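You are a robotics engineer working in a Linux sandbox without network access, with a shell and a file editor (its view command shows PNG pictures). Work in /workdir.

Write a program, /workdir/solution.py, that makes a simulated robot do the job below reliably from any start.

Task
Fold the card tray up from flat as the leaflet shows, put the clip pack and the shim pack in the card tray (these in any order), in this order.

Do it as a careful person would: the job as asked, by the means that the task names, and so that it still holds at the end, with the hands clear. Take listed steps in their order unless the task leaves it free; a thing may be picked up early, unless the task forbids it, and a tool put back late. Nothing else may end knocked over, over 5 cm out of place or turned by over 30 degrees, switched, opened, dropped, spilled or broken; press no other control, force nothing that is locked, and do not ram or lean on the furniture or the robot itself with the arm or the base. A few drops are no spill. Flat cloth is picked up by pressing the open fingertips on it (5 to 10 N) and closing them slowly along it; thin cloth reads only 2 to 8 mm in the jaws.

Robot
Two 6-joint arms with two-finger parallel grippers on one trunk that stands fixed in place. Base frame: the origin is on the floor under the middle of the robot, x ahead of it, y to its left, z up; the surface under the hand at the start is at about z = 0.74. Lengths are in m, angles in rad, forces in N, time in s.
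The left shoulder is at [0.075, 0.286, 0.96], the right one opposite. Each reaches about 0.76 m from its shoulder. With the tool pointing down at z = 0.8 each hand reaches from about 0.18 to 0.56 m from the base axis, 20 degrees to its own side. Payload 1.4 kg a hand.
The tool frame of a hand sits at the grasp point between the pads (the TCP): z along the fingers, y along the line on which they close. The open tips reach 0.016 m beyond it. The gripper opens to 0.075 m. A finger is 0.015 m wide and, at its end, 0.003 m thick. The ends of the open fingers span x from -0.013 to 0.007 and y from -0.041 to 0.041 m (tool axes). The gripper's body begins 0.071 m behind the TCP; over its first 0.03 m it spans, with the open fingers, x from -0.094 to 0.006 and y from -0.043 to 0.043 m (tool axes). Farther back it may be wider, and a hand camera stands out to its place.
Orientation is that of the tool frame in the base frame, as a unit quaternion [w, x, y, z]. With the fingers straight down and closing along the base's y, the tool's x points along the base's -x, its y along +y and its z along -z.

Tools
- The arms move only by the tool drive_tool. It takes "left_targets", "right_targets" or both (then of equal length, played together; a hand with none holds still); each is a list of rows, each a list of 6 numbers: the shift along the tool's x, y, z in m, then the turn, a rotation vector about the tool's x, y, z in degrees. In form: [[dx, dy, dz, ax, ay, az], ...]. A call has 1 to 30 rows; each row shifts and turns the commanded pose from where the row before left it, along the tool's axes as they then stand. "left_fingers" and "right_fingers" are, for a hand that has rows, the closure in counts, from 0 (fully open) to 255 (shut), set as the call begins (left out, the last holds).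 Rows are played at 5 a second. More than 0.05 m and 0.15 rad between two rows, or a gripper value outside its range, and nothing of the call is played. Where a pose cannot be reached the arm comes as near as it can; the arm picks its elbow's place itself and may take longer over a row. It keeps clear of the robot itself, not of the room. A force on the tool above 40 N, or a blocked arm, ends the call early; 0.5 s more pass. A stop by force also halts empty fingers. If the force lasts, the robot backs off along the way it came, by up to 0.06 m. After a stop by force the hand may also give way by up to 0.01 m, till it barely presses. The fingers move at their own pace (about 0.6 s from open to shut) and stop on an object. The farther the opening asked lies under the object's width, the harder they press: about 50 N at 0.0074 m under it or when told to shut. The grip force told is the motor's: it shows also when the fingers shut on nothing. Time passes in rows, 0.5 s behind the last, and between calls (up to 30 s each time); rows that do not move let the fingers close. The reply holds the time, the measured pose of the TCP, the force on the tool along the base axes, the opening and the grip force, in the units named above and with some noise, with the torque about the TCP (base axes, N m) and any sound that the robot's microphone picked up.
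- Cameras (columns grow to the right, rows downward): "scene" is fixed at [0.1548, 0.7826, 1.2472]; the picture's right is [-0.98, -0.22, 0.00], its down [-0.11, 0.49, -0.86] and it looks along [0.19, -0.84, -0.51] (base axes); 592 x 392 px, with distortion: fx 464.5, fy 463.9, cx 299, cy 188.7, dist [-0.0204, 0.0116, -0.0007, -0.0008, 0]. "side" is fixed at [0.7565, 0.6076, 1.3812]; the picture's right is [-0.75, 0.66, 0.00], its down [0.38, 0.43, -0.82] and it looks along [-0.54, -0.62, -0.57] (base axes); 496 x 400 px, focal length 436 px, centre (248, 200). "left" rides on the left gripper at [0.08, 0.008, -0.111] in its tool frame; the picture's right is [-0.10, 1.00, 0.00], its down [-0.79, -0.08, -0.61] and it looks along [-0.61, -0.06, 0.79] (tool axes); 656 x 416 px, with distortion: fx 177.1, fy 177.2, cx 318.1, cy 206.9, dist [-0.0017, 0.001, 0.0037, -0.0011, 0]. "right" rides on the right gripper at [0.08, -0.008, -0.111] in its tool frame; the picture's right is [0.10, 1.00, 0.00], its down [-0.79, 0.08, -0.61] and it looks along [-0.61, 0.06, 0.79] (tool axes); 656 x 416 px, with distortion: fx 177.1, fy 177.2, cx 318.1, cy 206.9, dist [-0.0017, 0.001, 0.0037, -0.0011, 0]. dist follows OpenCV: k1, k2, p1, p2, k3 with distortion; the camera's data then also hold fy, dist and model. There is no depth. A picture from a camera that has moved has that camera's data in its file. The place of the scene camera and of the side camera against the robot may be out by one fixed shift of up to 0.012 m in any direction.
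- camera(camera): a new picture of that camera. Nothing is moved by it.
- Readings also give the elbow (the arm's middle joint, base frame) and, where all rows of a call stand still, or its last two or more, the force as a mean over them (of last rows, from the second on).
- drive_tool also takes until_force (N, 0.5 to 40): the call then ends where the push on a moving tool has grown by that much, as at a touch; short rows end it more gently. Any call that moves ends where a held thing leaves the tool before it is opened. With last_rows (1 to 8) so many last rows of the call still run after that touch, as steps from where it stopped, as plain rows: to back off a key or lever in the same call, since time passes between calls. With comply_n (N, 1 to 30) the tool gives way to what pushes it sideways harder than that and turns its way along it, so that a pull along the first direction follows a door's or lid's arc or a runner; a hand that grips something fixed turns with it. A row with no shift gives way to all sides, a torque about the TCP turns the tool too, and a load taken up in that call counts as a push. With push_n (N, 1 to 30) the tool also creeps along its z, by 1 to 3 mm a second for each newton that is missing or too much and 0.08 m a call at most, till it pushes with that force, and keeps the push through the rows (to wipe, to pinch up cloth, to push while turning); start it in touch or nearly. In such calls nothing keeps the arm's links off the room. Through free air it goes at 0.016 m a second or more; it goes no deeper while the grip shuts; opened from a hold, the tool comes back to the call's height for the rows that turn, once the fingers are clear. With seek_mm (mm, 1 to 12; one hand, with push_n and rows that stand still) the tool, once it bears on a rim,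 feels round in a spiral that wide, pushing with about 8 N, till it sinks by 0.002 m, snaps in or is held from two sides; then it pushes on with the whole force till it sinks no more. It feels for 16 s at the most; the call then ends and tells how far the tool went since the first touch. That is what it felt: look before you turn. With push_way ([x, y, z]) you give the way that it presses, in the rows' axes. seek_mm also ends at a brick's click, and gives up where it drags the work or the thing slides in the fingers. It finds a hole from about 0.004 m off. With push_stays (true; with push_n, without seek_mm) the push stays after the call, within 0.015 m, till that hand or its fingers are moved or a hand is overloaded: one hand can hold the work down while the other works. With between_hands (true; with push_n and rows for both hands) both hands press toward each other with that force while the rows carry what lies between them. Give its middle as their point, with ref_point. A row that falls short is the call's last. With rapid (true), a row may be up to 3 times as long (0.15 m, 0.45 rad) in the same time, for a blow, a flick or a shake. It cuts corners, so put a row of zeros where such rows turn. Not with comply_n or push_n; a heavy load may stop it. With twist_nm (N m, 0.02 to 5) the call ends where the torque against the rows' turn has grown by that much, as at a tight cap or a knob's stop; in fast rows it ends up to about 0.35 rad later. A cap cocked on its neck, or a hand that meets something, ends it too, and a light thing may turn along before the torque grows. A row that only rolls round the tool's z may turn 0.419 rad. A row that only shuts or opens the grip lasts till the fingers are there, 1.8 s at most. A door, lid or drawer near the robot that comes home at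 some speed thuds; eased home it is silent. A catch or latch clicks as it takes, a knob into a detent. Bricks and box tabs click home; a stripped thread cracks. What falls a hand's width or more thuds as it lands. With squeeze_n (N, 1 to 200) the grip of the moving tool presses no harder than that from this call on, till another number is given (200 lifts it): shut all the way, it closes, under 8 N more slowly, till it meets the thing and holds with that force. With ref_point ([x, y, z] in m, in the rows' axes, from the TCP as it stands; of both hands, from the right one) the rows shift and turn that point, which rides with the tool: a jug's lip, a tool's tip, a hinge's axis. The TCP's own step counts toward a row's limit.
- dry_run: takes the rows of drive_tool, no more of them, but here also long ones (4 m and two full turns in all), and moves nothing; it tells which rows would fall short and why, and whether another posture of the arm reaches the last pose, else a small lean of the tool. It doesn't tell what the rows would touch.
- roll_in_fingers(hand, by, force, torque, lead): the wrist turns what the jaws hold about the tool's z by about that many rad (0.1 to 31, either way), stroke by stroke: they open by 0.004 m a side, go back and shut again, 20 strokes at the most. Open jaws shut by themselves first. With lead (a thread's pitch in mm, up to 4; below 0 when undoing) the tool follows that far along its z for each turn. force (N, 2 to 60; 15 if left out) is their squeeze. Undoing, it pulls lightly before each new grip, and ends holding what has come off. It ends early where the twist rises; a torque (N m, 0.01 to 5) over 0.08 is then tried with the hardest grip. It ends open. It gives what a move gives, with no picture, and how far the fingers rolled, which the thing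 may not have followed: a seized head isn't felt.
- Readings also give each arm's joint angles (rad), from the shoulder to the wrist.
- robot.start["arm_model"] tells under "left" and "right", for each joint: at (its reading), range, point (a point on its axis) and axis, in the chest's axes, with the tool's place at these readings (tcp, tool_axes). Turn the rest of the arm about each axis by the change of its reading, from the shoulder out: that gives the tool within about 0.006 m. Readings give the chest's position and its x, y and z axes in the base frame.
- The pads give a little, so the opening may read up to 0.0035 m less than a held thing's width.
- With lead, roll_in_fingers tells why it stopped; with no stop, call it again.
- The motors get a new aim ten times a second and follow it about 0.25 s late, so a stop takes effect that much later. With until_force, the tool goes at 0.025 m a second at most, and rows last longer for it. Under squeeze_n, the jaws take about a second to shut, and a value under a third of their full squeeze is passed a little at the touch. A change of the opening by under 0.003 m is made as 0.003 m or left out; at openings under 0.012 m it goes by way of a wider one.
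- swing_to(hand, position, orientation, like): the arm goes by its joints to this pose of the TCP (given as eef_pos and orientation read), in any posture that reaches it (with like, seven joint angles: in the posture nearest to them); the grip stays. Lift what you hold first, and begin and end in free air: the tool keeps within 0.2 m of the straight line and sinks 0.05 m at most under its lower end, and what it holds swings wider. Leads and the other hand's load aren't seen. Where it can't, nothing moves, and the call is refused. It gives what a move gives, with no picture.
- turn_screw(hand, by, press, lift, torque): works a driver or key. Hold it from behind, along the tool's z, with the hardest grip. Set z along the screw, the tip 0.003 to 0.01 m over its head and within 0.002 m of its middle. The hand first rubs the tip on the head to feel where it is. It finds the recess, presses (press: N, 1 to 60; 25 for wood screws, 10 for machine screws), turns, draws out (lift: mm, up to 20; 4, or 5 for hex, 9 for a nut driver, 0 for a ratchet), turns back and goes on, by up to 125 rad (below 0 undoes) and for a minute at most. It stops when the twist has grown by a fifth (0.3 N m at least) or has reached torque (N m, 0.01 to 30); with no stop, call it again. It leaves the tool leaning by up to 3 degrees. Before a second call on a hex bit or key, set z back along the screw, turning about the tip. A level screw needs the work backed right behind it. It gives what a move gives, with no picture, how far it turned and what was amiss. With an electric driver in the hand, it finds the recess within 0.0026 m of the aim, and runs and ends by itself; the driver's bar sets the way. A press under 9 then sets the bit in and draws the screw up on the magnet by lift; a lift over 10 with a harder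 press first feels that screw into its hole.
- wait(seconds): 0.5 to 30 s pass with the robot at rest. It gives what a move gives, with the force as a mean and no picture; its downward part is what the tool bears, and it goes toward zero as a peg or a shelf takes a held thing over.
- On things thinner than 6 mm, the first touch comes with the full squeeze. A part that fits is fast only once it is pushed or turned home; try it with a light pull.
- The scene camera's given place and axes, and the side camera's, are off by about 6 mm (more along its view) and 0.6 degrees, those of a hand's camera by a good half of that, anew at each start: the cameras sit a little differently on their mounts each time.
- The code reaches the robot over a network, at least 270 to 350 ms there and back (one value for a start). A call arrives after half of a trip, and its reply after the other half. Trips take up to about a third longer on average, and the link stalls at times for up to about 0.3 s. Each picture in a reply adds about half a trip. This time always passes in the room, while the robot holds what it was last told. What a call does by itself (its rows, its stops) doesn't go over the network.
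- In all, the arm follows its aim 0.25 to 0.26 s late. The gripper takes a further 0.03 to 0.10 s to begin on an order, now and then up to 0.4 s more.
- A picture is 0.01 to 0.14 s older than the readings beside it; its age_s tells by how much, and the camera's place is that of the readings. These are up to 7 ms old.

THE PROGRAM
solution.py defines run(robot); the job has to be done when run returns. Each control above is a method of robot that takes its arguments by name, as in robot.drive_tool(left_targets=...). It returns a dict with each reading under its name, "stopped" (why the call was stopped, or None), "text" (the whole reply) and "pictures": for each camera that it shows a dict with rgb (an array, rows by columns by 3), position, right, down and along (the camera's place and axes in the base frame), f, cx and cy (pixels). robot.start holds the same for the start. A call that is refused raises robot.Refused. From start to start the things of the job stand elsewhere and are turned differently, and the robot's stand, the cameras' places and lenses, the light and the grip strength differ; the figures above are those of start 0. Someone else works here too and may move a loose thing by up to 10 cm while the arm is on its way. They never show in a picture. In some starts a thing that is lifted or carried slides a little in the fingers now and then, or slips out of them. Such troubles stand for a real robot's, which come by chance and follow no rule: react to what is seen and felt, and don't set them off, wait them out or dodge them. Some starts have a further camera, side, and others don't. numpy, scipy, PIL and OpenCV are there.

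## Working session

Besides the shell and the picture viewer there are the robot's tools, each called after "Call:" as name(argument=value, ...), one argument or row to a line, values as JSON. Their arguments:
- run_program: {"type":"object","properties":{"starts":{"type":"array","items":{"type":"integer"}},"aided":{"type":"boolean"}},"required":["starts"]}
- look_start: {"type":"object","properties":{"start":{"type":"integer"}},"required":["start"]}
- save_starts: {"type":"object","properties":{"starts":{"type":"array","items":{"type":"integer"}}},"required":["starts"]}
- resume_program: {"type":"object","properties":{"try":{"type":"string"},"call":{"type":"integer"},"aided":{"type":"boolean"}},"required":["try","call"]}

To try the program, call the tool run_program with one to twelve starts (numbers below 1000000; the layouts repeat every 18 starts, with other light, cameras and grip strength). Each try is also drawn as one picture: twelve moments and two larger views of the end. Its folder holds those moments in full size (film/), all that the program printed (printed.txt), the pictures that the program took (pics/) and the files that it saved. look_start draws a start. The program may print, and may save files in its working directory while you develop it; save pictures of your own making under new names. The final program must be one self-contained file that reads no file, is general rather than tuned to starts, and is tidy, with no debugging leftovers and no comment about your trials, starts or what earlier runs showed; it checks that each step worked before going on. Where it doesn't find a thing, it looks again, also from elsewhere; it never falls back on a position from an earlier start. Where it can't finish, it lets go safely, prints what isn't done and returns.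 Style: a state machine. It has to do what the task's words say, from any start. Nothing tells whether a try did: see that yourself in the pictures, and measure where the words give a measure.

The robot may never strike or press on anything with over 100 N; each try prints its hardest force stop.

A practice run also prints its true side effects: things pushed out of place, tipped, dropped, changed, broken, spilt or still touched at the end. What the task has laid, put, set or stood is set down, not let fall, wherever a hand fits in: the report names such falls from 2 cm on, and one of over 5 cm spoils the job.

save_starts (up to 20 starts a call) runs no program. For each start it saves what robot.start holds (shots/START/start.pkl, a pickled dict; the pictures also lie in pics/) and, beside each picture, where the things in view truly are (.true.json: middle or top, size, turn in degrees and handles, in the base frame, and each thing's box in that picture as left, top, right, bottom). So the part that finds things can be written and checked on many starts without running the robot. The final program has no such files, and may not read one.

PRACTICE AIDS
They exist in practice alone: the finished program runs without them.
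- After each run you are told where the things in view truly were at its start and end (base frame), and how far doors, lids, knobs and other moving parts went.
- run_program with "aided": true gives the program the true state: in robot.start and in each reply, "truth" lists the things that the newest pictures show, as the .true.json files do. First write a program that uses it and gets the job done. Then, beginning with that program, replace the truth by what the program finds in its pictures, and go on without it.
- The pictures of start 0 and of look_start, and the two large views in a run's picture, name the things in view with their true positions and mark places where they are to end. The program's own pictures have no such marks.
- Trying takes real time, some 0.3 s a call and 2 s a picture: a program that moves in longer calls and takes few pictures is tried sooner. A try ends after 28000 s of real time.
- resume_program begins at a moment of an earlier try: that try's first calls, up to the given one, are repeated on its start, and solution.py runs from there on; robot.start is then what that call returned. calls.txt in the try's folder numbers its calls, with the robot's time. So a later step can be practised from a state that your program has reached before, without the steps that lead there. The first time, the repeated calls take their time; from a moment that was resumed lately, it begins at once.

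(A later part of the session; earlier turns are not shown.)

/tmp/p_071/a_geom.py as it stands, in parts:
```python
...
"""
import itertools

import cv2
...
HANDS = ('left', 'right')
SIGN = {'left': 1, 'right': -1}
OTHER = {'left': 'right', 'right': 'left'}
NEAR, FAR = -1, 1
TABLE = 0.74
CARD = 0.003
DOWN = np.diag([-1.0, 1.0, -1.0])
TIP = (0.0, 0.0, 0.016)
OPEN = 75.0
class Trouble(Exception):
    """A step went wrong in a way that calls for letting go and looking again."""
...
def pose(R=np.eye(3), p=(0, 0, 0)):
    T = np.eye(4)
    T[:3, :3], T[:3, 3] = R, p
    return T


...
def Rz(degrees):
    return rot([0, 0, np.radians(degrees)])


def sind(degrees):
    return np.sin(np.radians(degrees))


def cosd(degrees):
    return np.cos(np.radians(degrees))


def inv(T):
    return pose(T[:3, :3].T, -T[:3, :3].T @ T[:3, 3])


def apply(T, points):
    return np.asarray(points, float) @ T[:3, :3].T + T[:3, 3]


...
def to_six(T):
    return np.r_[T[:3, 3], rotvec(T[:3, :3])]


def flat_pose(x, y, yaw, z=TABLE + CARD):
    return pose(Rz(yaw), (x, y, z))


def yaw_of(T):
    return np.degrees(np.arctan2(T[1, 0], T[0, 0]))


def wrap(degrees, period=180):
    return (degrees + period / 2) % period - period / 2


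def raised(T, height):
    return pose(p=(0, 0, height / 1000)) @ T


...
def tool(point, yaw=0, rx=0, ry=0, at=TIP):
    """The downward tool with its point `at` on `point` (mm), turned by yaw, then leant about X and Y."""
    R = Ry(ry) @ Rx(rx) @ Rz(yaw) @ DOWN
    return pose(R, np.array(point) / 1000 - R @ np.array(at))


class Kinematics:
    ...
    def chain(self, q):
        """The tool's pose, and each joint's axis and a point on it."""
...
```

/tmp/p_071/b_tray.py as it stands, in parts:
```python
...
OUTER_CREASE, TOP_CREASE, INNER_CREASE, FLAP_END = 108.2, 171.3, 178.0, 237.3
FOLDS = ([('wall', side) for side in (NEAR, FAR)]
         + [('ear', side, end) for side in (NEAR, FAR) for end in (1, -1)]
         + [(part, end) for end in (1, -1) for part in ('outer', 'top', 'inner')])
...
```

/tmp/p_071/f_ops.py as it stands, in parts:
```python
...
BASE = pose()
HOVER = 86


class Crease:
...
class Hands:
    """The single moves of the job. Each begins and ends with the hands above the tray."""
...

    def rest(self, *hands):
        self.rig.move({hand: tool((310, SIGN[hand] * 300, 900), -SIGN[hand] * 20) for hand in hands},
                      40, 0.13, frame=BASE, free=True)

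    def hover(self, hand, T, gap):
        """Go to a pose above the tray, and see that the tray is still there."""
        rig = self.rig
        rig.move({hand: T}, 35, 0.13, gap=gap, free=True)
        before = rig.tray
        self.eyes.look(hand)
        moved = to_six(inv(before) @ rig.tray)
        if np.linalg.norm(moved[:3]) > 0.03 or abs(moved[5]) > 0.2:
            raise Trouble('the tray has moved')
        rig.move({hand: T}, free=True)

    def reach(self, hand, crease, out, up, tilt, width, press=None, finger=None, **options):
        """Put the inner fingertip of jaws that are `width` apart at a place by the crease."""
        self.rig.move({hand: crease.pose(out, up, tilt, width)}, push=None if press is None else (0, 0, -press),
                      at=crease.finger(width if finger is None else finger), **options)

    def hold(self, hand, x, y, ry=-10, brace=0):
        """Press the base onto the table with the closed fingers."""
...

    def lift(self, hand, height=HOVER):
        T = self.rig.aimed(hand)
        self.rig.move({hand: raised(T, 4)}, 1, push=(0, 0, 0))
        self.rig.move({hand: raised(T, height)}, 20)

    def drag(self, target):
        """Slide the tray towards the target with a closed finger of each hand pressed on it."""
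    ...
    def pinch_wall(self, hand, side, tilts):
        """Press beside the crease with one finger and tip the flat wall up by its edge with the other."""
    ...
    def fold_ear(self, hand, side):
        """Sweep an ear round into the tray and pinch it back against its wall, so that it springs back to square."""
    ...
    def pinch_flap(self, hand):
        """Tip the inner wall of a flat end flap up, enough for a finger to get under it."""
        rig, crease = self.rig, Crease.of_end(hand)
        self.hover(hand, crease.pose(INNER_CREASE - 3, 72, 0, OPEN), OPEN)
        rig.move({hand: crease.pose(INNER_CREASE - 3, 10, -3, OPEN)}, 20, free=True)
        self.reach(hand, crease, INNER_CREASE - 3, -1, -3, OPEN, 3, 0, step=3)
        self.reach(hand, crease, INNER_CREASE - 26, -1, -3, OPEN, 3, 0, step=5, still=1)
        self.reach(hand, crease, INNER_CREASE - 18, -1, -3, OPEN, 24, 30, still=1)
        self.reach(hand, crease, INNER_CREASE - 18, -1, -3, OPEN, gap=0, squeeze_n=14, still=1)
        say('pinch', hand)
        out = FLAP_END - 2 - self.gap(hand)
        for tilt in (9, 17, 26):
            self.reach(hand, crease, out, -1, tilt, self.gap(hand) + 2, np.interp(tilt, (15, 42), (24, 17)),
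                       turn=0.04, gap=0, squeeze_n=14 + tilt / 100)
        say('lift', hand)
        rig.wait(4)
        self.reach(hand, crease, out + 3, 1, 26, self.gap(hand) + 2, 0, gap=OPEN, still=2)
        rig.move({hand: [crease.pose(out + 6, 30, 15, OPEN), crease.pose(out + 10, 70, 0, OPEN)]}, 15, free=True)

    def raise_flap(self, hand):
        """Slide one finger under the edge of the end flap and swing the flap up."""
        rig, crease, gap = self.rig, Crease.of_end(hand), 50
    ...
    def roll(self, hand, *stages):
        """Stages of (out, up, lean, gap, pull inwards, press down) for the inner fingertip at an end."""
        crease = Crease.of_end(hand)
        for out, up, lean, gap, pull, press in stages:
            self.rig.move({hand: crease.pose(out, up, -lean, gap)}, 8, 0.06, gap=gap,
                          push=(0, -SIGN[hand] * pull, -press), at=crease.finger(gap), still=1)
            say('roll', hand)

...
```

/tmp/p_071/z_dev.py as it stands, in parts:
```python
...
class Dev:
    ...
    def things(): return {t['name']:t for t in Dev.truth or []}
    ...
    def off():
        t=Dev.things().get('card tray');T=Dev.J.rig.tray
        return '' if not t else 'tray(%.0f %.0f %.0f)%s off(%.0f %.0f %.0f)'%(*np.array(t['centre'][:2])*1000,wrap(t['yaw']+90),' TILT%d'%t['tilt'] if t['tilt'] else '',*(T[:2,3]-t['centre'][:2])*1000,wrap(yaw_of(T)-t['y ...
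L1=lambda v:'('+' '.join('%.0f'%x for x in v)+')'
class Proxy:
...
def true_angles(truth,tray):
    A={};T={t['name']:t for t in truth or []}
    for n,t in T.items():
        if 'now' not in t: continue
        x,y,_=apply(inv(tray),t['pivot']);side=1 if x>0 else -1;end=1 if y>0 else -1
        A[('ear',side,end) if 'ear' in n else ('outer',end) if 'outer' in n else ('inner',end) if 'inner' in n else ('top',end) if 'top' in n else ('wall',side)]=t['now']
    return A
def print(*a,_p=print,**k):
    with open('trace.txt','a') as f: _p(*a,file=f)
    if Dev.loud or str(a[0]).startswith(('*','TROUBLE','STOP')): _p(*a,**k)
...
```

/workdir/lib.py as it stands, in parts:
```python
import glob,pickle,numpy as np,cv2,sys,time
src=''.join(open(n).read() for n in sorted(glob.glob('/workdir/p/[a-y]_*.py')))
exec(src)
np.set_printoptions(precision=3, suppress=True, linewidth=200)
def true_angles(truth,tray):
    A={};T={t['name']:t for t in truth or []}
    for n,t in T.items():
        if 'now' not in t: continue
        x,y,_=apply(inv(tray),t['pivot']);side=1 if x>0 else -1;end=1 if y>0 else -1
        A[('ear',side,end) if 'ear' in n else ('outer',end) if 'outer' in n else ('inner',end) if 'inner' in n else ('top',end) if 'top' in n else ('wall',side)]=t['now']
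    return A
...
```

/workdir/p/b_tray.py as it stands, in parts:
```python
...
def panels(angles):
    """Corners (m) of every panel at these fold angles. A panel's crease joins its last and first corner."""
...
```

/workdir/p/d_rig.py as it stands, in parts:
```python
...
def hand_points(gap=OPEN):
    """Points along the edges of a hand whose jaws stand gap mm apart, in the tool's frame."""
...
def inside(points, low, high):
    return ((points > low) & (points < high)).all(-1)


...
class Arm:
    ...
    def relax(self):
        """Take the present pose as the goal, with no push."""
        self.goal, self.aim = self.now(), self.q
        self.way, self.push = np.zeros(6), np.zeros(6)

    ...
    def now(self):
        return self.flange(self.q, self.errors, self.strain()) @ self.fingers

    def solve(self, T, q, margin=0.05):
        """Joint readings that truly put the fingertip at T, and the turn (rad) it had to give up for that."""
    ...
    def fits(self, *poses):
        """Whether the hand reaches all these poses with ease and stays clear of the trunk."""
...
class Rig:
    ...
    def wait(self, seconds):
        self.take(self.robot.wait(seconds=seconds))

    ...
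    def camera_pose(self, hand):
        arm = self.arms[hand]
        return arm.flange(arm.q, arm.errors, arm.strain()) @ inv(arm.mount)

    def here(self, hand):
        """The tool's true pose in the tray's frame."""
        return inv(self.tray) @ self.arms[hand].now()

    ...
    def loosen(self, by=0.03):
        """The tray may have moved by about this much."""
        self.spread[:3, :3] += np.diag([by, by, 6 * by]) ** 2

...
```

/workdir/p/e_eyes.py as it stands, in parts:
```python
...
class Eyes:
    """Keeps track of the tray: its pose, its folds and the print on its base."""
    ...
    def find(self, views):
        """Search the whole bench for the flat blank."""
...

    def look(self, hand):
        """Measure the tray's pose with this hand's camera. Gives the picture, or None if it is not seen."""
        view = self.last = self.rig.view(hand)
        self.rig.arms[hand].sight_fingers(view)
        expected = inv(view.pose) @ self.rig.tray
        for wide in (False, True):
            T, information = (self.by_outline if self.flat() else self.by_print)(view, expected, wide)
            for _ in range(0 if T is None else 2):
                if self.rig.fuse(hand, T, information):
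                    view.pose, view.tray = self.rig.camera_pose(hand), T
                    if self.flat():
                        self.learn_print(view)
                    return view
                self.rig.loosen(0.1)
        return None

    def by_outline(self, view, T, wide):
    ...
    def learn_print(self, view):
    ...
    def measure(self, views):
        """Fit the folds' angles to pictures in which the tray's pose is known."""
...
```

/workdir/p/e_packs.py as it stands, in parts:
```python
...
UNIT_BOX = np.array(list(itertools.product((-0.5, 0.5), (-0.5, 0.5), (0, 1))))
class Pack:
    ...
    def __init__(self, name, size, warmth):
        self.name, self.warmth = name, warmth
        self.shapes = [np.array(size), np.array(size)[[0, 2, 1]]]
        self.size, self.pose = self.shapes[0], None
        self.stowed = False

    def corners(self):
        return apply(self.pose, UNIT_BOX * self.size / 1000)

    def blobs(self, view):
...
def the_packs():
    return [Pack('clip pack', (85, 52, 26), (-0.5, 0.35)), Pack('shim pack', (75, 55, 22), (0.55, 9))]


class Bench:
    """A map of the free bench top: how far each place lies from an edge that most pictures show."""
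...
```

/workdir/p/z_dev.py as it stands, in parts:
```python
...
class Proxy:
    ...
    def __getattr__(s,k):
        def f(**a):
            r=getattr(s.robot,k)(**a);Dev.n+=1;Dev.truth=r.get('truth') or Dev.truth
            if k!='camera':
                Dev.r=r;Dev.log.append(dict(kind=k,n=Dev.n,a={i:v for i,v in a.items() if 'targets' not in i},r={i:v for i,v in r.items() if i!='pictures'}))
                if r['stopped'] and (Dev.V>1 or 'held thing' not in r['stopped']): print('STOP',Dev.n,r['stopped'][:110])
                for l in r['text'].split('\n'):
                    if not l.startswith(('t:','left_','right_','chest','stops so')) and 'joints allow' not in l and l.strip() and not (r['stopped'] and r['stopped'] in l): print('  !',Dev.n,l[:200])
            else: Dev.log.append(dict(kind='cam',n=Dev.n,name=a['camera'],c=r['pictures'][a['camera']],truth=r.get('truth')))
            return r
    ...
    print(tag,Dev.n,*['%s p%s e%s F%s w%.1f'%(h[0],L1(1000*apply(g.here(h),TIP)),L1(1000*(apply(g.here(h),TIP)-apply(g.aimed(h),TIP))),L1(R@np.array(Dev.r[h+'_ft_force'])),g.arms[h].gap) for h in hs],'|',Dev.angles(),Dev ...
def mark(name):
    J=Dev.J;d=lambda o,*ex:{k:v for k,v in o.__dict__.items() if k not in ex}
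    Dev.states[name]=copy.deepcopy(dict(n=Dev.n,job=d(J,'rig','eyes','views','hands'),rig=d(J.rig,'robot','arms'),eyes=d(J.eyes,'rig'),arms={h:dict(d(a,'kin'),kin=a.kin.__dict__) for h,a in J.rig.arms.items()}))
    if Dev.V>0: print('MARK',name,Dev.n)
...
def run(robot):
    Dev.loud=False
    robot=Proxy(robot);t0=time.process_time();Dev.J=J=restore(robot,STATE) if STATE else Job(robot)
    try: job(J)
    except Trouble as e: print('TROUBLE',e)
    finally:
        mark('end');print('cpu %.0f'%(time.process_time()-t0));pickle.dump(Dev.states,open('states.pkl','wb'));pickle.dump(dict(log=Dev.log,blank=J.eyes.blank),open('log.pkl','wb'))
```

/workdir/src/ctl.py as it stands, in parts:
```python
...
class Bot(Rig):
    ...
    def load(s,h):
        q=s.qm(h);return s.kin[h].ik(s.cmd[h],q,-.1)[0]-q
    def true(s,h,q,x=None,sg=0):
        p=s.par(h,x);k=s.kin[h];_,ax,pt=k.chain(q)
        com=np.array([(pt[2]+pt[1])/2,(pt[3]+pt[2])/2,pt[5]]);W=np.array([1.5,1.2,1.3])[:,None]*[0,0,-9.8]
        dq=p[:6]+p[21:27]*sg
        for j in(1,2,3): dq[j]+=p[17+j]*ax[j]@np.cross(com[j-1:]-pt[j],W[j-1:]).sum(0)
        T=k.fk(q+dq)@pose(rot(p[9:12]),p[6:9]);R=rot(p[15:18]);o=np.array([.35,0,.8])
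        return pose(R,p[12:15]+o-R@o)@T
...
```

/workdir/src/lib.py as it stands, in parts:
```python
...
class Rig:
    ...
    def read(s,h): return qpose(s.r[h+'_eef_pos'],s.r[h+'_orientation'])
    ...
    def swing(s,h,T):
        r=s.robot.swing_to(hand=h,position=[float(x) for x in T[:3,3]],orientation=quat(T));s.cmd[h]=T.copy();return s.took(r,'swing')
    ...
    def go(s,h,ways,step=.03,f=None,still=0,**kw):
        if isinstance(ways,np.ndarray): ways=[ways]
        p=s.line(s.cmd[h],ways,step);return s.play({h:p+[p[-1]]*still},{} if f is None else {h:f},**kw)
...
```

```bash
cd /workdir && python3 - <<'E'
s=open('p/e_eyes.py').read()
s=s.replace('''    def look(self, hand):
        """Measure the tray's pose with this hand's camera. Gives the picture, or None if it is not seen."""
        view = self.last = self.rig.view(hand)
''','''    def look(self, hand, view=None):
        """Measure the tray's pose in a picture of this hand's camera; False if it is not seen there."""
        view = view or self.rig.view(hand)
''')
s=s.replace('''                        self.learn_print(view)
                    return view
                self.rig.loosen(0.1)
        return None
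''','''                        self.learn_print(view)
                    return True
                self.rig.loosen(0.1)
        return False
''')
open('p/e_eyes.py','w').write(s)

s=open('p/e_packs.py').read()
s=s.replace('''        self.stowed = False

    def corners(self):
        return apply(self.pose, UNIT_BOX * self.size / 1000)
''','''
    def outline(self, at, margin=0):
        """Points round the pack, halfway up, if it lay at this pose."""
        corners = np.array([(1, 1, 1), (1, -1, 1), (-1, -1, 1), (-1, 1, 1)]) * (self.size / 2 + (margin, margin, 0))
        return apply(at, np.vstack(np.linspace(corners, np.roll(corners, 1, 0), 12)) / 1000)
''')
open('p/e_packs.py','w').write(s)

s=open('p/f_ops.py').read()
s=s.replace('''    def rest(self, *hands):
        self.rig.move({hand: tool((310, SIGN[hand] * 300, 900), -SIGN[hand] * 20) for hand in hands},
                      40, 0.13, frame=BASE, free=True)
''','''    def rest(self, *hands):
        ways = {hand: REST[hand] for hand in hands if not np.allclose(self.rig.arms[hand].goal, REST[hand])}
        if ways:
            self.rig.move(ways, 40, 0.13, frame=BASE, free=True)

    def withdraw(self, hand):
        """Let go of the card, and go straight up and to rest from wherever the hand has got to."""
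        rig, arm = self.rig, self.rig.arms[hand]
        arm.relax()
        height = 1000 * (TABLE - apply(arm.goal, TIP)[2]) + 100
        with contextlib.suppress(Trouble):
            rig.move({hand: arm.goal}, frame=BASE, gap=max(arm.gap + 12, 40), still=3)
            rig.move({hand: raised(arm.goal, max(height, 10))}, 15, frame=BASE)
        rig.swing(hand, REST[hand])
''')
s=s.replace("HOVER = 86\n","HOVER = 86\nREST = {hand: tool((310, s * 300, 900), -s * 20) for hand, s in SIGN.items()}\n")
s=s.replace('''        out = FLAP_END - 2 - self.gap(hand)
        for tilt''','''        out = FLAP_END - 2 - self.gap(hand)
        for tilt''')
s=s.replace('''        rig.wait(4)
        self.reach(hand, crease, out + 3, 1, 26, self.gap(hand) + 2, 0, gap=OPEN, still=2)
        rig.move({hand: [crease.pose(out + 6, 30, 15, OPEN), crease.pose(out + 10, 70, 0, OPEN)]}, 15, free=True)
''','''        rig.wait(4)
        held = self.gap(hand) > 40
        self.reach(hand, crease, out + 3, 1, 26, self.gap(hand) + 2, 0, gap=OPEN, still=2)
        rig.move({hand: [crease.pose(out + 6, 30, 15, OPEN), crease.pose(out + 10, 70, 0, OPEN)]}, 15, free=True)
        return held
''')
open('p/f_ops.py','w').write(s)
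s=open('p/a_geom.py').read()
s=s.replace("import itertools\n","import collections\nimport contextlib\nimport itertools\n")
open('p/a_geom.py','w').write(s)
E
cat > p/f_porter.py <<'E'
# ---------------------------------------------------------------- moving the packs

GRIP_FORCE = 14
CARRY = 92
PADS = (0, 0, 0.008)


class Porter:
    """Plans and makes the moves of a pack. Its poses are in the robot's base frame."""

    def __init__(self, rig, eyes, packs):
        self.rig, self.eyes, self.packs = rig, eyes, packs
        self.bench = None
        self.carried = None

    def move(self, hand, T, *pace, **options):
        self.rig.move({hand: T}, *pace, frame=BASE, **options)

    def obstacles(self, pack):
        """The raised panels and the other pack, as boxes of (frame's inverse, low corner, high corner)."""
        boxes = [(inv(self.rig.tray), corners.min(0) - 0.004, corners.max(0) + 0.004)
                 for corners in panels(self.eyes.angles).values() if corners[:, 2].max() > 0.008]
        for other in self.packs:
            if other is not pack and other.pose is not None:
                boxes.append((inv(other.pose), *(UNIT_BOX[[0, -1]] * (other.size + 4) / 1000)))
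        return boxes

    def clear(self, pack, points):
        return not any(inside(apply(T, points), low, high).any() for T, low, high in self.obstacles(pack))

    def possible(self, hand, pack, T, gap):
        """Whether the hand can come down onto the pose T."""
        points = np.vstack([apply(raised(T, height), hand_points(gap)) for height in (0, 30)])
        return (points[:, 2].min() > TABLE - 0.012 and self.clear(pack, points)
                and self.rig.arms[hand].fits(raised(T, CARRY), T))

    def grips(self, pack, at):
        """Ways to take the pack if it lay at this pose, as (hand, the pack's pose, the tool's pose in it)."""
        for hand in sorted(HANDS, key=lambda hand: -SIGN[hand] * at[1, 3]):
            for lean, turn in itertools.product((20, 30, 40), (0, 180)):
                grip = tool((0, 0, pack.size[2] - 11), 0, 0, -lean, PADS)
                if self.possible(hand, pack, at @ pose(Rz(turn)) @ grip, OPEN):
                    yield hand, at @ pose(Rz(turn)), grip

    def tray_spots(self, hand, pack):
        """Places in the tray for the pack: on the floor if there is room, else on the other pack."""
        s, other = SIGN[hand], max(other.size[2] for other in self.packs if other is not pack)
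        places = itertools.product((-6, 4, -16), (42 * s, -42 * s, 54 * s, -54 * s, 62 * s, -62 * s))
        for x, y, z in [(x, y, 0) for x, y in places] + [(-6, 0, other)]:
            yield self.rig.tray @ pose(p=np.array([x, y, z]) / 1000)

    def bench_spots(self, hand, pack, wanted):
        """Free places on the bench that pass the test `wanted`, those beside the hand first."""
        s, (x, _, z) = SIGN[hand], pack.pose[:3, 3]
        places = itertools.product(np.arange(min(x, 0.42), 0.6, 0.02), s * np.arange(0.1, 0.56, 0.02))
        for x, y in sorted(places, key=lambda p: np.hypot(p[0] - 0.42, p[1] - s * 0.4)):
            for turn in (0, 30, -30):
                spot = flat_pose(x, y, np.degrees(np.arctan2(y - s * 0.3, x - 0.06)) + turn, z)
                if wanted(spot) and self.bench.leads(pack.pose[:3, 3], spot[:3, 3]):
                    yield spot

    def plan(self, pack, spots):
        """A grip, and one of spots(hand) where the pack can be set down with it; None if there is none."""
        for hand, at, grip in self.grips(pack, pack.pose):
            for spot in itertools.islice(spots(hand), 40):
                if (self.clear(pack, pack.outline(spot, 7))
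                        and self.possible(hand, pack, spot @ grip, pack.size[1] + 12)):
                    pack.pose = at
                    return hand, grip, spot
        return None

    def approach(self, hand, pack, grip, gap):
        """Come down towards a pose in the pack's frame, seeing again and again where the pack is."""
        for height in (CARRY, 45):
            before = pack.pose
            self.move(hand, raised(before @ grip, height), 35, 0.13, gap=gap, free=True)
            if not pack.find([self.rig.view(hand)]):
                pack.pose = None
                raise Trouble('the %s is not where it was' % pack.name)
            say('see %s m%.0f %s' % (pack.name, pack.misfit, pk(pack)), hand)
            moved = to_six(inv(before) @ pack.pose)
            if np.linalg.norm(moved[:2]) > (0.06 if height == CARRY else 0.02) or abs(moved[5]) > 0.4:
                return False
            if not self.rig.arms[hand].fits(pack.pose @ grip):
                return False
        self.move(hand, raised(pack.pose @ grip, 32), 15, free=True)
        return True

    def check_hold(self, hand, pack):
        if abs(self.rig.arms[hand].gap - pack.size[1]) > 7:
            self.carried = None
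            raise Trouble('the %s is not in the jaws' % pack.name)

    def take(self, hand, pack, grip):
        """Pick the pack up; False if it turns out to lie elsewhere."""
        if not self.approach(hand, pack, grip, OPEN):
            self.move(hand, raised(self.rig.arms[hand].goal, 50), 20)
            return False
        T = pack.pose @ grip
        self.move(hand, raised(T, 8), 8, free=True)
        self.move(hand, T, 4)
        self.move(hand, T, gap=0, squeeze_n=GRIP_FORCE, still=6)
        say('grip ' + pk(pack), hand)
        self.check_hold(hand, pack)
        self.carried = hand, pack, T
        self.move(hand, raised(T, 15), 5, still=3)
        self.check_hold(hand, pack)
        return True

    def carry(self, hand, pack, T):
        """Bring the pack over the tray's rim to above the tool's pose T."""
        up = self.rig.arms[hand].goal.copy()
        up[2, 3] = T[2, 3] + CARRY / 1000
        self.move(hand, up, 18)
        self.check_hold(hand, pack)
        self.move(hand, raised(T, CARRY), 22, 0.1, free=True)
        say('carried ' + pk(pack), hand)
        self.check_hold(hand, pack)

    def set_down(self, hand, pack, T):
        """Lower the pack till it bears on something, and let go."""
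        arm = self.rig.arms[hand]
        self.move(hand, raised(T, CARRY), free=True)
        self.move(hand, raised(T, 16), 12, still=1)
        self.move(hand, raised(T, -3), 3, push=(0, 0, -5), still=2)
        say('down ' + pk(pack), hand)
        landed = raised(T, 1000 * (arm.now()[2, 3] - T[2, 3]))
        if landed[2, 3] < T[2, 3] - 0.012:
            self.check_hold(hand, pack)
            raise Trouble('nothing bears the %s' % pack.name)
        self.move(hand, raised(landed, -1), 1, push=(0, 0, 0))
        self.move(hand, raised(landed, -1), gap=pack.size[1] + 13, still=4)
        self.carried = None
        say('open ' + pk(pack), hand)
        self.move(hand, raised(landed, 30), 6)
        self.move(hand, raised(landed, CARRY), 20)

    def put_back(self):
        """Return a pack that is still in the jaws to where it was taken from."""
        if self.carried:
            hand, pack, T = self.carried
            self.carried = None
            self.rig.arms[hand].relax()
            with contextlib.suppress(Trouble):
                self.carry(hand, pack, T)
                self.set_down(hand, pack, T)

    def plan_slide(self, pack):
        """A hand, its pose on top of the pack, and a shift that brings the pack to where it can be taken."""
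        start, tray = pack.pose[:3, 3], self.rig.tray[:3, 3]
        ways = [length * np.array([cosd(a), sind(a), 0]) for length in (0.08, 0.13, 0.18) for a in range(0, 360, 20)]
        ways = [way for way in ways if (start + way)[0] >= min(start[0], tray[0])
                and self.bench.leads(start, start + way)
                and all(self.clear(pack, pack.outline(pose(p=share * way) @ pack.pose, 5)) for share in (0.5, 1))]
        ways.sort(key=lambda way: np.linalg.norm(way) + 0.5 * np.linalg.norm(start + way - tray))
        helpful = (way for way in ways
                   if all(any(self.grips(pack, pose(p=share * way) @ pack.pose)) for share in (0.7, 1)))
        hand = 'left' if start[1] > 0 else 'right'
        outwards = pose(Rz(np.degrees(np.arctan2(start[1] - SIGN[hand] * 0.3, start[0] - 0.06))), start)
        for way in itertools.chain(helpful, sorted(ways, key=lambda way: np.linalg.norm(start + way - tray))[:5]):
            for lean, turn in itertools.product((20, 35, 0, 50, -15), (0, 40, -40, 80, -80)):
                T = outwards @ tool((0, 0, pack.size[2]), turn, 0, -lean)
                if all(self.possible(hand, pack, pose(p=share * way) @ T, 0) for share in (0, 0.5, 1)):
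                    return hand, inv(pack.pose) @ T, way
        raise Trouble('the %s is out of reach' % pack.name)

    def slide(self, pack):
        """Draw a pack that no hand can take nearer, with the closed fingers pressed on its top."""
        hand, touch, way = self.plan_slide(pack)
        say('slide %s' % L1(1000 * way), hand)
        if self.approach(hand, pack, touch, 0):
            T = pack.pose @ touch
            self.move(hand, raised(T, 10), 10, free=True)
            self.move(hand, raised(T, -2), 3, push=(0, 0, -5), still=1)
            T = pose(p=way) @ T
            self.move(hand, raised(T, -2), 8, push=2 * way / np.linalg.norm(way) - (0, 0, 5), still=2)
            self.move(hand, raised(T, 10), 3, push=(0, 0, 0))
            self.move(hand, raised(T, CARRY), 20, free=True)
            pack.pose = pose(p=way) @ pack.pose
            pack.find([self.rig.view(hand)])
            say('slid ' + pk(pack), hand)
        else:
            self.move(hand, raised(self.rig.arms[hand].goal, 50), 20)


E
cat > p/g_job.py <<'E'
# ---------------------------------------------------------------- the job

SURVEY_POSES = ((300, 330, 935, 35), (330, 170, 935, 0), (400, 200, 920, -25))
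SEARCH_POSES = ((430, 380, 900, 20), (270, 480, 930, 70), (440, 220, 900, -50))
# Room that the blank and the hands need round the tray, as boxes of (lowest X, highest X, half length).
WORK_ROOM = ((-145, 145, 185), (-85, 85, 255), (-35, 55, 310))
PATIENCE = dict(survey=8, search=6, inspect=90, decide=120, recover=14, centre=24, calibrate=3, park=5,
                tip_wall=9, raise_wall=6, fold_ears=5, lift_flap=7, roll_end=5, stow=10)


class Job:
    """The state machine. A state is a method's name and its arguments; the method gives the next state."""

    def __init__(self, robot):
        self.rig = Rig(robot)
        self.eyes = Eyes(self.rig)
        self.hands = Hands(self.rig, self.eyes)
        self.packs = {pack.name: pack for pack in the_packs()}
        self.porter = Porter(self.rig, self.eyes, list(self.packs.values()))
        self.fixed_cameras = [name for name in robot.start['pictures'] if name not in HANDS]
        self.visits = collections.Counter()
        self.work = None
        self.calibrated = self.begun = False
        self.clicked = {1: False, -1: False}
        self.state = ('survey',)

    def run(self):
        while self.state != ('done',):
            name, *arguments = self.state
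            mark('%s%d' % (name, Dev.n))
            self.visits[self.state] += 1
            if self.visits[self.state] > PATIENCE[name]:
                return self.give_up()
            try:
                self.state = getattr(self, name)(*arguments)
            except Trouble as trouble:
                print('TROUBLE %s: %s' % (name.replace('_', ' '), trouble))
                self.state = ('recover',)
        self.hands.rest(*HANDS)
        print('* The tray is folded and both packs are in it.')

    # ---- what is known

    def locked(self, end):
        angles = self.eyes.angles
        return (angles['outer', end] > 82 and angles['top', end] > 65
                and (self.clicked[end] or self.visits['roll_end', end] > 2))

    def stowed(self, pack):
        if pack.pose is None:
            return False
        return inside(1000 * apply(inv(self.rig.tray), pack.outline(pack.pose)), (-78, -114, -10), (78, 114, 55)).all()

    def in_the_way(self, pack, at, margin):
        points = 1000 * apply(inv(self.work), pack.outline(at, margin))
        return any(inside(points, (low, -half, -50), (high, half, 90)).any() for low, high, half in WORK_ROOM)

    def off_centre(self):
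        """How far the tray is from the working place; under 1 is as near as dragging brings it."""
        x, y, _, _, _, yaw = to_six(inv(self.work) @ self.rig.tray)
        return max(abs(x) / 0.012, abs(y) / 0.02, abs(yaw) / 0.07)

    def next_fold(self):
        angles = self.eyes.angles
        for side in (NEAR, FAR):
            earless = max(angles['ear', side, end] for end in (1, -1)) < 25
            if angles['wall', side] < 18:
                return 'tip_wall', side
            if angles['wall', side] < (75 if self.visits['raise_wall', side] < 3 else 65) and earless:
                return 'raise_wall', side
        for end in (1, -1):
            if angles['outer', end] < 40 and min(angles['ear', side, end] for side in (NEAR, FAR)) < 52:
                return 'fold_ears', end
        for end in (1, -1):
            if not self.locked(end):
                return ('lift_flap' if angles['outer', end] < 13 else 'roll_end'), end
        return None

    # ---- states that look

    def look_about(self, poses):
        """Pictures of both hand cameras from these poses and of the fixed ones, searched for the tray."""
        rig, views, seen = self.rig, [], False
        for x, y, z, yaw in poses:
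            rig.move({hand: tool((x, s * y, z), -s * yaw) for hand, s in SIGN.items()}, 40, 0.13, gap=OPEN,
                     frame=BASE, free=True)
            views = views or [rig.view(name) for name in self.fixed_cameras]
            views += [rig.view(hand) for hand in HANDS]
            if seen or not self.eyes.flat() or self.eyes.find(views):
                seen |= any([self.eyes.look(hand, view) for hand, view in zip(HANDS, views[-2:])])
        for pack in self.packs.values():
            pack.find(views)
            say('%s m%.0f %s' % (pack.name, pack.misfit, pk(pack)))
        return views[len(self.fixed_cameras):], seen

    def survey(self):
        self.rig.loosen(0.05)
        views, seen = self.look_about(SURVEY_POSES if self.visits['survey',] % 2 else SEARCH_POSES)
        if not seen:
            return 'survey',
        if self.work is None:
            x, y, _ = self.rig.tray[:3, 3]
            self.work = flat_pose(np.clip(x - 0.07, 0.39, 0.41), np.clip(y, -0.02, 0.06), 0)
            self.porter.bench = Bench(views)
        return ('inspect' if self.begun else 'decide'),

    def search(self, name):
        self.look_about(SEARCH_POSES if self.visits['search', name] % 2 else SURVEY_POSES)
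        return 'decide',

    def inspect(self):
        """See where the tray is, how far it is folded and where the packs are."""
        rig, views, good = self.rig, [], []
        rig.loosen()
        for hand in sorted(HANDS, key=lambda hand: np.allclose(rig.arms[hand].goal, REST[hand])):
            s = SIGN[hand]
            self.hands.rest(OTHER[hand])
            for T, gap in ((tool((-15, s * 60, 100), 0, -s * 8), 0), (tool((0, s * 95, 110), -s * 90, -s * 5), OPEN)):
                rig.move({hand: T}, 35, 0.13, gap=gap, frame=self.work, free=True)
                views.append(rig.view(hand))
                if self.eyes.look(hand, views[-1]):
                    good.append(views[-1])
        if len(good) < 2:
            return 'survey',
        if self.begun:
            self.eyes.measure(good)
        report(self, good)
        for pack in self.packs.values():
            pack.find(views)
        return 'decide',

    def decide(self):
        fold = self.next_fold()
        for name, pack in self.packs.items():
            if fold and pack.pose is not None and self.visits['park', name] < PATIENCE['park']:
                if self.in_the_way(pack, pack.pose, -12 if self.begun else 0):
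                    return 'park', name
        if self.off_centre() > (3 if not fold else 1.8 if self.calibrated else 1.3):
            if self.visits['centre',] < PATIENCE['centre'] and not self.eyes.loaded:
                return 'centre',
        if not self.calibrated:
            return 'calibrate',
        if fold:
            self.begun = True
            return fold
        for name, pack in self.packs.items():
            if not self.stowed(pack):
                return ('search' if pack.pose is None else 'stow'), name
        return 'done',

    # ---- states that get ready

    def centre(self):
        self.hands.rest(*HANDS)
        self.hands.drag(self.work)
        self.hands.rest(*HANDS)
        return ('inspect' if self.begun else 'decide'),

    def calibrate(self):
        self.hands.rest(*HANDS)
        for hand in HANDS:
            self.hands.calibrate(hand)
        self.calibrated = True
        return 'inspect',

    def park(self, name):
        pack, porter = self.packs[name], self.porter
        self.hands.rest(*HANDS)
        plan = porter.plan(pack, lambda hand: porter.bench_spots(
            hand, pack, lambda spot: not self.in_the_way(pack, spot, 18)))
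        if plan and porter.take(plan[0], pack, plan[1]):
            hand, grip, spot = plan
            spot[2, 3] = pack.pose[2, 3]
            porter.carry(hand, pack, spot @ grip)
            porter.set_down(hand, pack, spot @ grip)
            pack.pose = spot
            pack.find([self.rig.view(hand)])
        self.hands.rest(*HANDS)
        return 'decide',

    # ---- states that fold

    def wall_hand(self):
        return 'left' if self.work[1, 3] >= 0 else 'right'

    def tip_wall(self, side):
        hand, flat = self.wall_hand(), self.eyes.angles['wall', side] < 4
        self.hands.rest(OTHER[hand])
        self.hands.pinch_wall(hand, side, (12, 22) if flat else (14, 28, 42))
        self.eyes.angles['wall', side] = 8 if flat else 28
        return 'inspect',

    def raise_wall(self, side):
        hand = self.wall_hand()
        with self.hands.holding(OTHER[hand], *((14, 56, -10, -3) if side == NEAR else (-25, 56, -17, 3))):
            self.hands.raise_wall(hand, side, self.eyes.angles['wall', side], 150)
        self.eyes.angles['wall', side] = 80
        return 'inspect',

    def fold_ears(self, end):
        hand, angles = HAND_AT[end], self.eyes.angles
        with self.hands.holding(OTHER[hand], -5, 45):
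            for side in (FAR, NEAR):
                if angles['ear', side, end] < 52:
                    self.hands.fold_ear(hand, side)
                    angles['ear', side, end] = 76
        return 'inspect',

    def lift_flap(self, end):
        hand, angles = HAND_AT[end], self.eyes.angles
        with self.hands.holding(OTHER[hand], -15, 60):
            if angles['inner', end] + angles['top', end] > 14 or any(self.hands.pinch_flap(hand) for _ in range(2)):
                self.hands.raise_flap(hand)
                angles.update({('outer', end): 22, ('inner', end): 9})
        return 'inspect',

    def roll_end(self, end):
        hand = HAND_AT[end]
        self.hands.rest(hand)
        self.hands.hold(OTHER[hand], -15, 60)
        self.clicked[end] = self.hands.roll_end(hand)
        self.eyes.angles.update(zip([(part, end) for part in FLAP], LOCKED))
        self.eyes.angles.update({('ear', side, end): 90 for side in (NEAR, FAR)})
        self.hands.rest(hand)
        return 'inspect',

    # ---- states that fill the tray

    def stow(self, name):
        pack, porter, rig = self.packs[name], self.porter, self.rig
        self.hands.rest(*HANDS)
        plan = porter.plan(pack, lambda hand: porter.tray_spots(hand, pack))
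        if plan is None:
            porter.slide(pack)
            return 'decide',
        hand, grip, spot = plan
        if not porter.take(hand, pack, grip):
            return 'decide',
        place = inv(rig.tray) @ spot
        self.eyes.loaded = True
        porter.carry(hand, pack, spot @ grip)
        self.eyes.look(hand)
        porter.set_down(hand, pack, rig.tray @ place @ grip)
        pack.pose = None
        return 'inspect',

    # ---- states for trouble

    def let_go(self):
        self.porter.put_back()
        for hand in sorted(HANDS, key=lambda hand: -self.rig.arms[hand].now()[2, 3]):
            with contextlib.suppress(Trouble):
                self.hands.withdraw(hand)

    def recover(self):
        self.let_go()
        return ('inspect' if self.calibrated else 'survey'),

    def give_up(self):
        self.let_go()
        open_points = ['the tray is not folded'] if self.work is None or self.next_fold() else []
        open_points += ['the %s is not in the tray' % name for name, pack in self.packs.items() if not self.stowed(pack)]
        print('* Not done: %s.' % '; '.join(open_points or ['the result could not be checked']))


def run(robot):
    Job(robot).run()
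E
python3 - <<'E'
import os
os.chdir('/workdir')
s=open('p/a_geom.py').read()
s=s.replace("NEAR, FAR = -1, 1\n","HAND_AT = {1: 'left', -1: 'right'}\nNEAR, FAR = -1, 1\n")
open('p/a_geom.py','w').write(s)
s=open('p/f_ops.py').read()
s=s.replace('''    def lift(self, hand, height=HOVER):''','''    @contextlib.contextmanager
    def holding(self, hand, *place):
        """Hold the tray down with this hand while the other one works."""
        self.rest(OTHER[hand])
        self.hold(hand, *place)
        yield
        self.rest(OTHER[hand])
        self.lift(hand)

    def lift(self, hand, height=HOVER):''')
open('p/f_ops.py','w').write(s+'\n')
s=open('p/z_dev.py').read()
a=s.index("def mark(name):");b=s.index("def true_angles")
s=s[:a]+'''def flat_(o):
    if isinstance(o,dict) and type(o) is dict: return {k:flat_(v) for k,v in o.items()}
    if isinstance(o,(list,tuple)): return type(o)(flat_(v) for v in o)
    if isinstance(o,(Pack,Bench,Arm,Kinematics)): return {'__c':type(o).__name__,'d':flat_(o.__dict__)}
    return copy.deepcopy(o)
def unflat_(o):
    if type(o) is dict and '__c' in o:
        C=globals()[o['__c']];x=C.__new__(C);x.__dict__.update(unflat_(o['d']));return x
    if type(o) is dict: return {k:unflat_(v) for k,v in o.items()}
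    if isinstance(o,(list,tuple)): return type(o)(unflat_(v) for v in o)
    return o
def mark(name):
    J=Dev.J;d=lambda o,*ex:flat_({k:v for k,v in o.__dict__.items() if k not in ex})
    if name.startswith('decide'): return
    Dev.states[name]=dict(n=Dev.n,job=d(J,'rig','eyes','hands','porter'),rig=d(J.rig,'robot'),eyes=d(J.eyes,'rig'),bench=flat_(J.porter.bench))
    if Dev.V>0: print('MARK',name,J.state[1:])
def restore(robot,st):
    J=Job.__new__(Job);J.__dict__.update(unflat_(st['job']));J.rig=Rig.__new__(Rig);J.rig.__dict__.update(unflat_(st['rig']));J.rig.robot=robot
    J.eyes=Eyes.__new__(Eyes);J.eyes.__dict__.update(unflat_(st['eyes']));J.eyes.rig=J.rig;Dev.n=st['n']
    J.hands=Hands(J.rig,J.eyes);J.porter=Porter(J.rig,J.eyes,list(J.packs.values()));J.porter.bench=unflat_(st['bench'])
    return J
_look=Eyes.look
def _l(s,hand,view=None):
    b=s.rig.here(hand);T0=s.rig.tray;view=view or s.rig.view(hand);cam=view.pose;a0=dict(s.angles);s.area=1;v=_look(s,hand,view);e=[e for e in Dev.log if e['kind']=='cam' and e['c'] is view.lens][-1]
    e.update(before=inv(cam)@T0,after=inv(s.rig.camera_pose(hand))@s.rig.tray,seen=view.tray if v else None,tray=s.rig.tray,angles0=a0,angles=dict(s.angles),gap=s.rig.arms[hand].gap,loaded=s.loaded)
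    if Dev.V>0: print('look',hand[0],e['n'],'ok' if v else 'FAILED','q%.2f a%.2f s%.0f'%(s.quality,s.area,getattr(s.rig,'surprise',0)),'tip',L1(1000*(apply(s.rig.here(hand),TIP)-apply(b,TIP))),Dev.off())
    return v
Eyes.look=_l
def fmt(A): return 'W %.0f %.0f E %.0f %.0f %.0f %.0f L %.0f %.0f %.0f R %.0f %.0f %.0f'%tuple(A.get(k,np.nan)+.01 for k in FOLDS)
def report(J,views):
    Dev.A.update(true_angles(Dev.truth,J.rig.tray));Dev.log.append(dict(kind='inspect',n=Dev.n,views=[e['n'] for e in Dev.log if e['kind']=='cam' and any(e['c'] is v.lens for v in views)],A=dict(Dev.A),M=dict(J.eyes.angles)))
    print('M',Dev.n,fmt(J.eyes.angles),*(['<- T',fmt(Dev.A)] if Dev.truth else []),Dev.off())
def pk(p):
    t=Dev.things().get(p.name);s='' if p.pose is None else L1([*p.pose[:3,3]*1000,yaw_of(p.pose)])
    return s+('' if not t else ' T'+L1([*np.array(t['centre'][:2])*1000,t['foot_top_z'][0]*1000,wrap(t['yaw']-90),t['tilt']]))
Dev.A={}
'''+s[b:]
s=s.replace("Dev.truth=r.get('truth') or Dev.truth","Dev.truth=r.get('truth') or Dev.truth\n            if Dev.J is not None and Dev.J.work is not None: Dev.A.update(true_angles(Dev.truth,Dev.J.rig.tray))")
s=s.replace("robot=Proxy(robot);t0","Dev.J=None;Dev.log=[];Dev.states={};Dev.n=0;Dev.A={};robot=Proxy(robot);t0")
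open('p/z_dev.py','w').write(s)
E
echo 'def job(J): J.run()' > x/all.py; ./mk2.sh all
cat > simp.py <<'E'
# offline check of pack planning on all layouts
from lib import *
import json
say=mark=lambda *a,**k:0
class R: pass
for s in map(int,sys.argv[1:]):
    st=pickle.load(open(f'shots/{s}/start.pkl','rb'));R.start=st;J=Job(R);T={}
    for f in glob.glob(f'shots/{s}/pics/*.true.json'):
        d=json.load(open(f));d=d if isinstance(d,list) else d.get('things',d)
        for t in d: T[t['name']]=t
    for h,a in J.rig.arms.items(): a.aim=a.solve(REST[h],a.q)[0]
    for n,p in J.packs.items(): p.pose=flat_pose(*T[n]['centre'][:2],T[n]['yaw']-90,TABLE)
    x,y,_=T['card tray']['centre'];J.work=flat_pose(np.clip(x-.07,.39,.41),np.clip(y,-.02,.06),0);J.rig.tray=flat_pose(x,y,wrap(T['card tray']['yaw']+90))
    class B:
        def leads(s,a,b): return True
    P=J.porter;P.bench=B();o=[];t0=time.time()
    for n,p in J.packs.items():
        if J.in_the_way(p,p.pose,0):
            pl=P.plan(p,lambda h:P.bench_spots(h,p,lambda spot:not J.in_the_way(p,spot,18)));o.append('park %s %s'%(n,pl and (pl[0],pl[2][:2,3],round(yaw_of(pl[2])))))
            if pl: p.pose=pl[2]
    J.rig.tray=J.work;J.eyes.angles={k:90 for k in FOLDS}
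    for n,p in J.packs.items():
        for k in range(3):
            pl=P.plan(p,lambda h:P.tray_spots(h,p))
            if pl: o.append('%s %s l%.0f %s'%(n[:4],pl[0][0],np.degrees(np.arccos(-pl[1][2,2])),(1000*(inv(J.work)@pl[2])[:3,3]).round()));p.pose=pl[2];break
            try: h,t,w=P.plan_slide(p)
            except Trouble as e: o.append(str(e));break
            o.append('slide %s l%.0f yaw%.0f'%(w,np.degrees(np.arccos(-t[2,2])),yaw_of(p.pose@t@pose(DOWN))));p.pose=pose(p=w)@p.pose
    print(s,*o,'%.1fs'%(time.time()-t0),sep=' | ')
E
python3 simp.py $(seq 0 17)
```

```text
0 | clip l l20 [-6. 42.  0.] | shim r l20 [ -6. -42.   0.] | 0.0s
1 | slide [-0.061 -0.051  0.   ] l35 yaw67 | clip l l30 [-6. 42.  0.] | shim r l20 [ -6. -42.   0.] | 3.5s
2 | clip l l20 [-6. 42.  0.] | shim r l20 [ -6. -42.   0.] | 0.0s
3 | park shim pack ('right', array([ 0.42, -0.4 ]), -16) | clip l l20 [-6. 42.  0.] | shim r l20 [ -6. -42.   0.] | 0.2s
4 | park clip pack ('left', array([0.42, 0.4 ]), 16) | clip l l20 [-6. 42.  0.] | shim r l20 [ -6. -42.   0.] | 0.1s
5 | park shim pack ('right', array([ 0.414, -0.4  ]), -16) | slide [0.13 0.   0.  ] l0 yaw78 | clip l l20 [-6. 42.  0.] | shim r l20 [ -6. -42.   0.] | 1.3s
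6 | clip l l20 [-6. 42.  0.] | shim r l30 [ -6. -42.   0.] | 0.1s
7 | park clip pack ('left', array([0.42, 0.4 ]), 16) | clip l l20 [-6. 42.  0.] | shim r l20 [ -6. -42.   0.] | 0.0s
8 | clip l l20 [-6. 42.  0.] | shim r l20 [ -6. -42.   0.] | 0.0s
9 | clip l l20 [-6. 42.  0.] | shim r l20 [ -6. -42.   0.] | 0.1s
10 | park shim pack ('right', array([ 0.426, -0.4  ]), -15) | clip l l20 [-6. 42.  0.] | shim r l20 [ -6. -42.   0.] | 0.1s
11 | park shim pack ('right', array([ 0.425, -0.4  ]), -15) | clip l l20 [-6. 42.  0.] | shim r l20 [ -6. -42.   0.] | 0.1s
12 | clip l l20 [-6. 42.  0.] | shim r l20 [ -6. -42.   0.] | 0.0s
13 | clip l l20 [-6. 42.  0.] | slide [-0.04   0.069  0.   ] l20 yaw1 | shim r l20 [ -6. -42.   0.] | 0.9s
14 | clip l l20 [-6. 42.  0.] | shim r l30 [ -6. -42.   0.] | 0.1s
15 | clip l l20 [-6. 42.  0.] | shim r l20 [ -6. -42.   0.] | 0.0s
16 | clip l l20 [-6. 42.  0.] | shim r l20 [ -6. -42.   0.] | 0.0s
17 | clip l l20 [-6. 42.  0.] | shim r l20 [ -6. -42.   0.] | 0.0s
```

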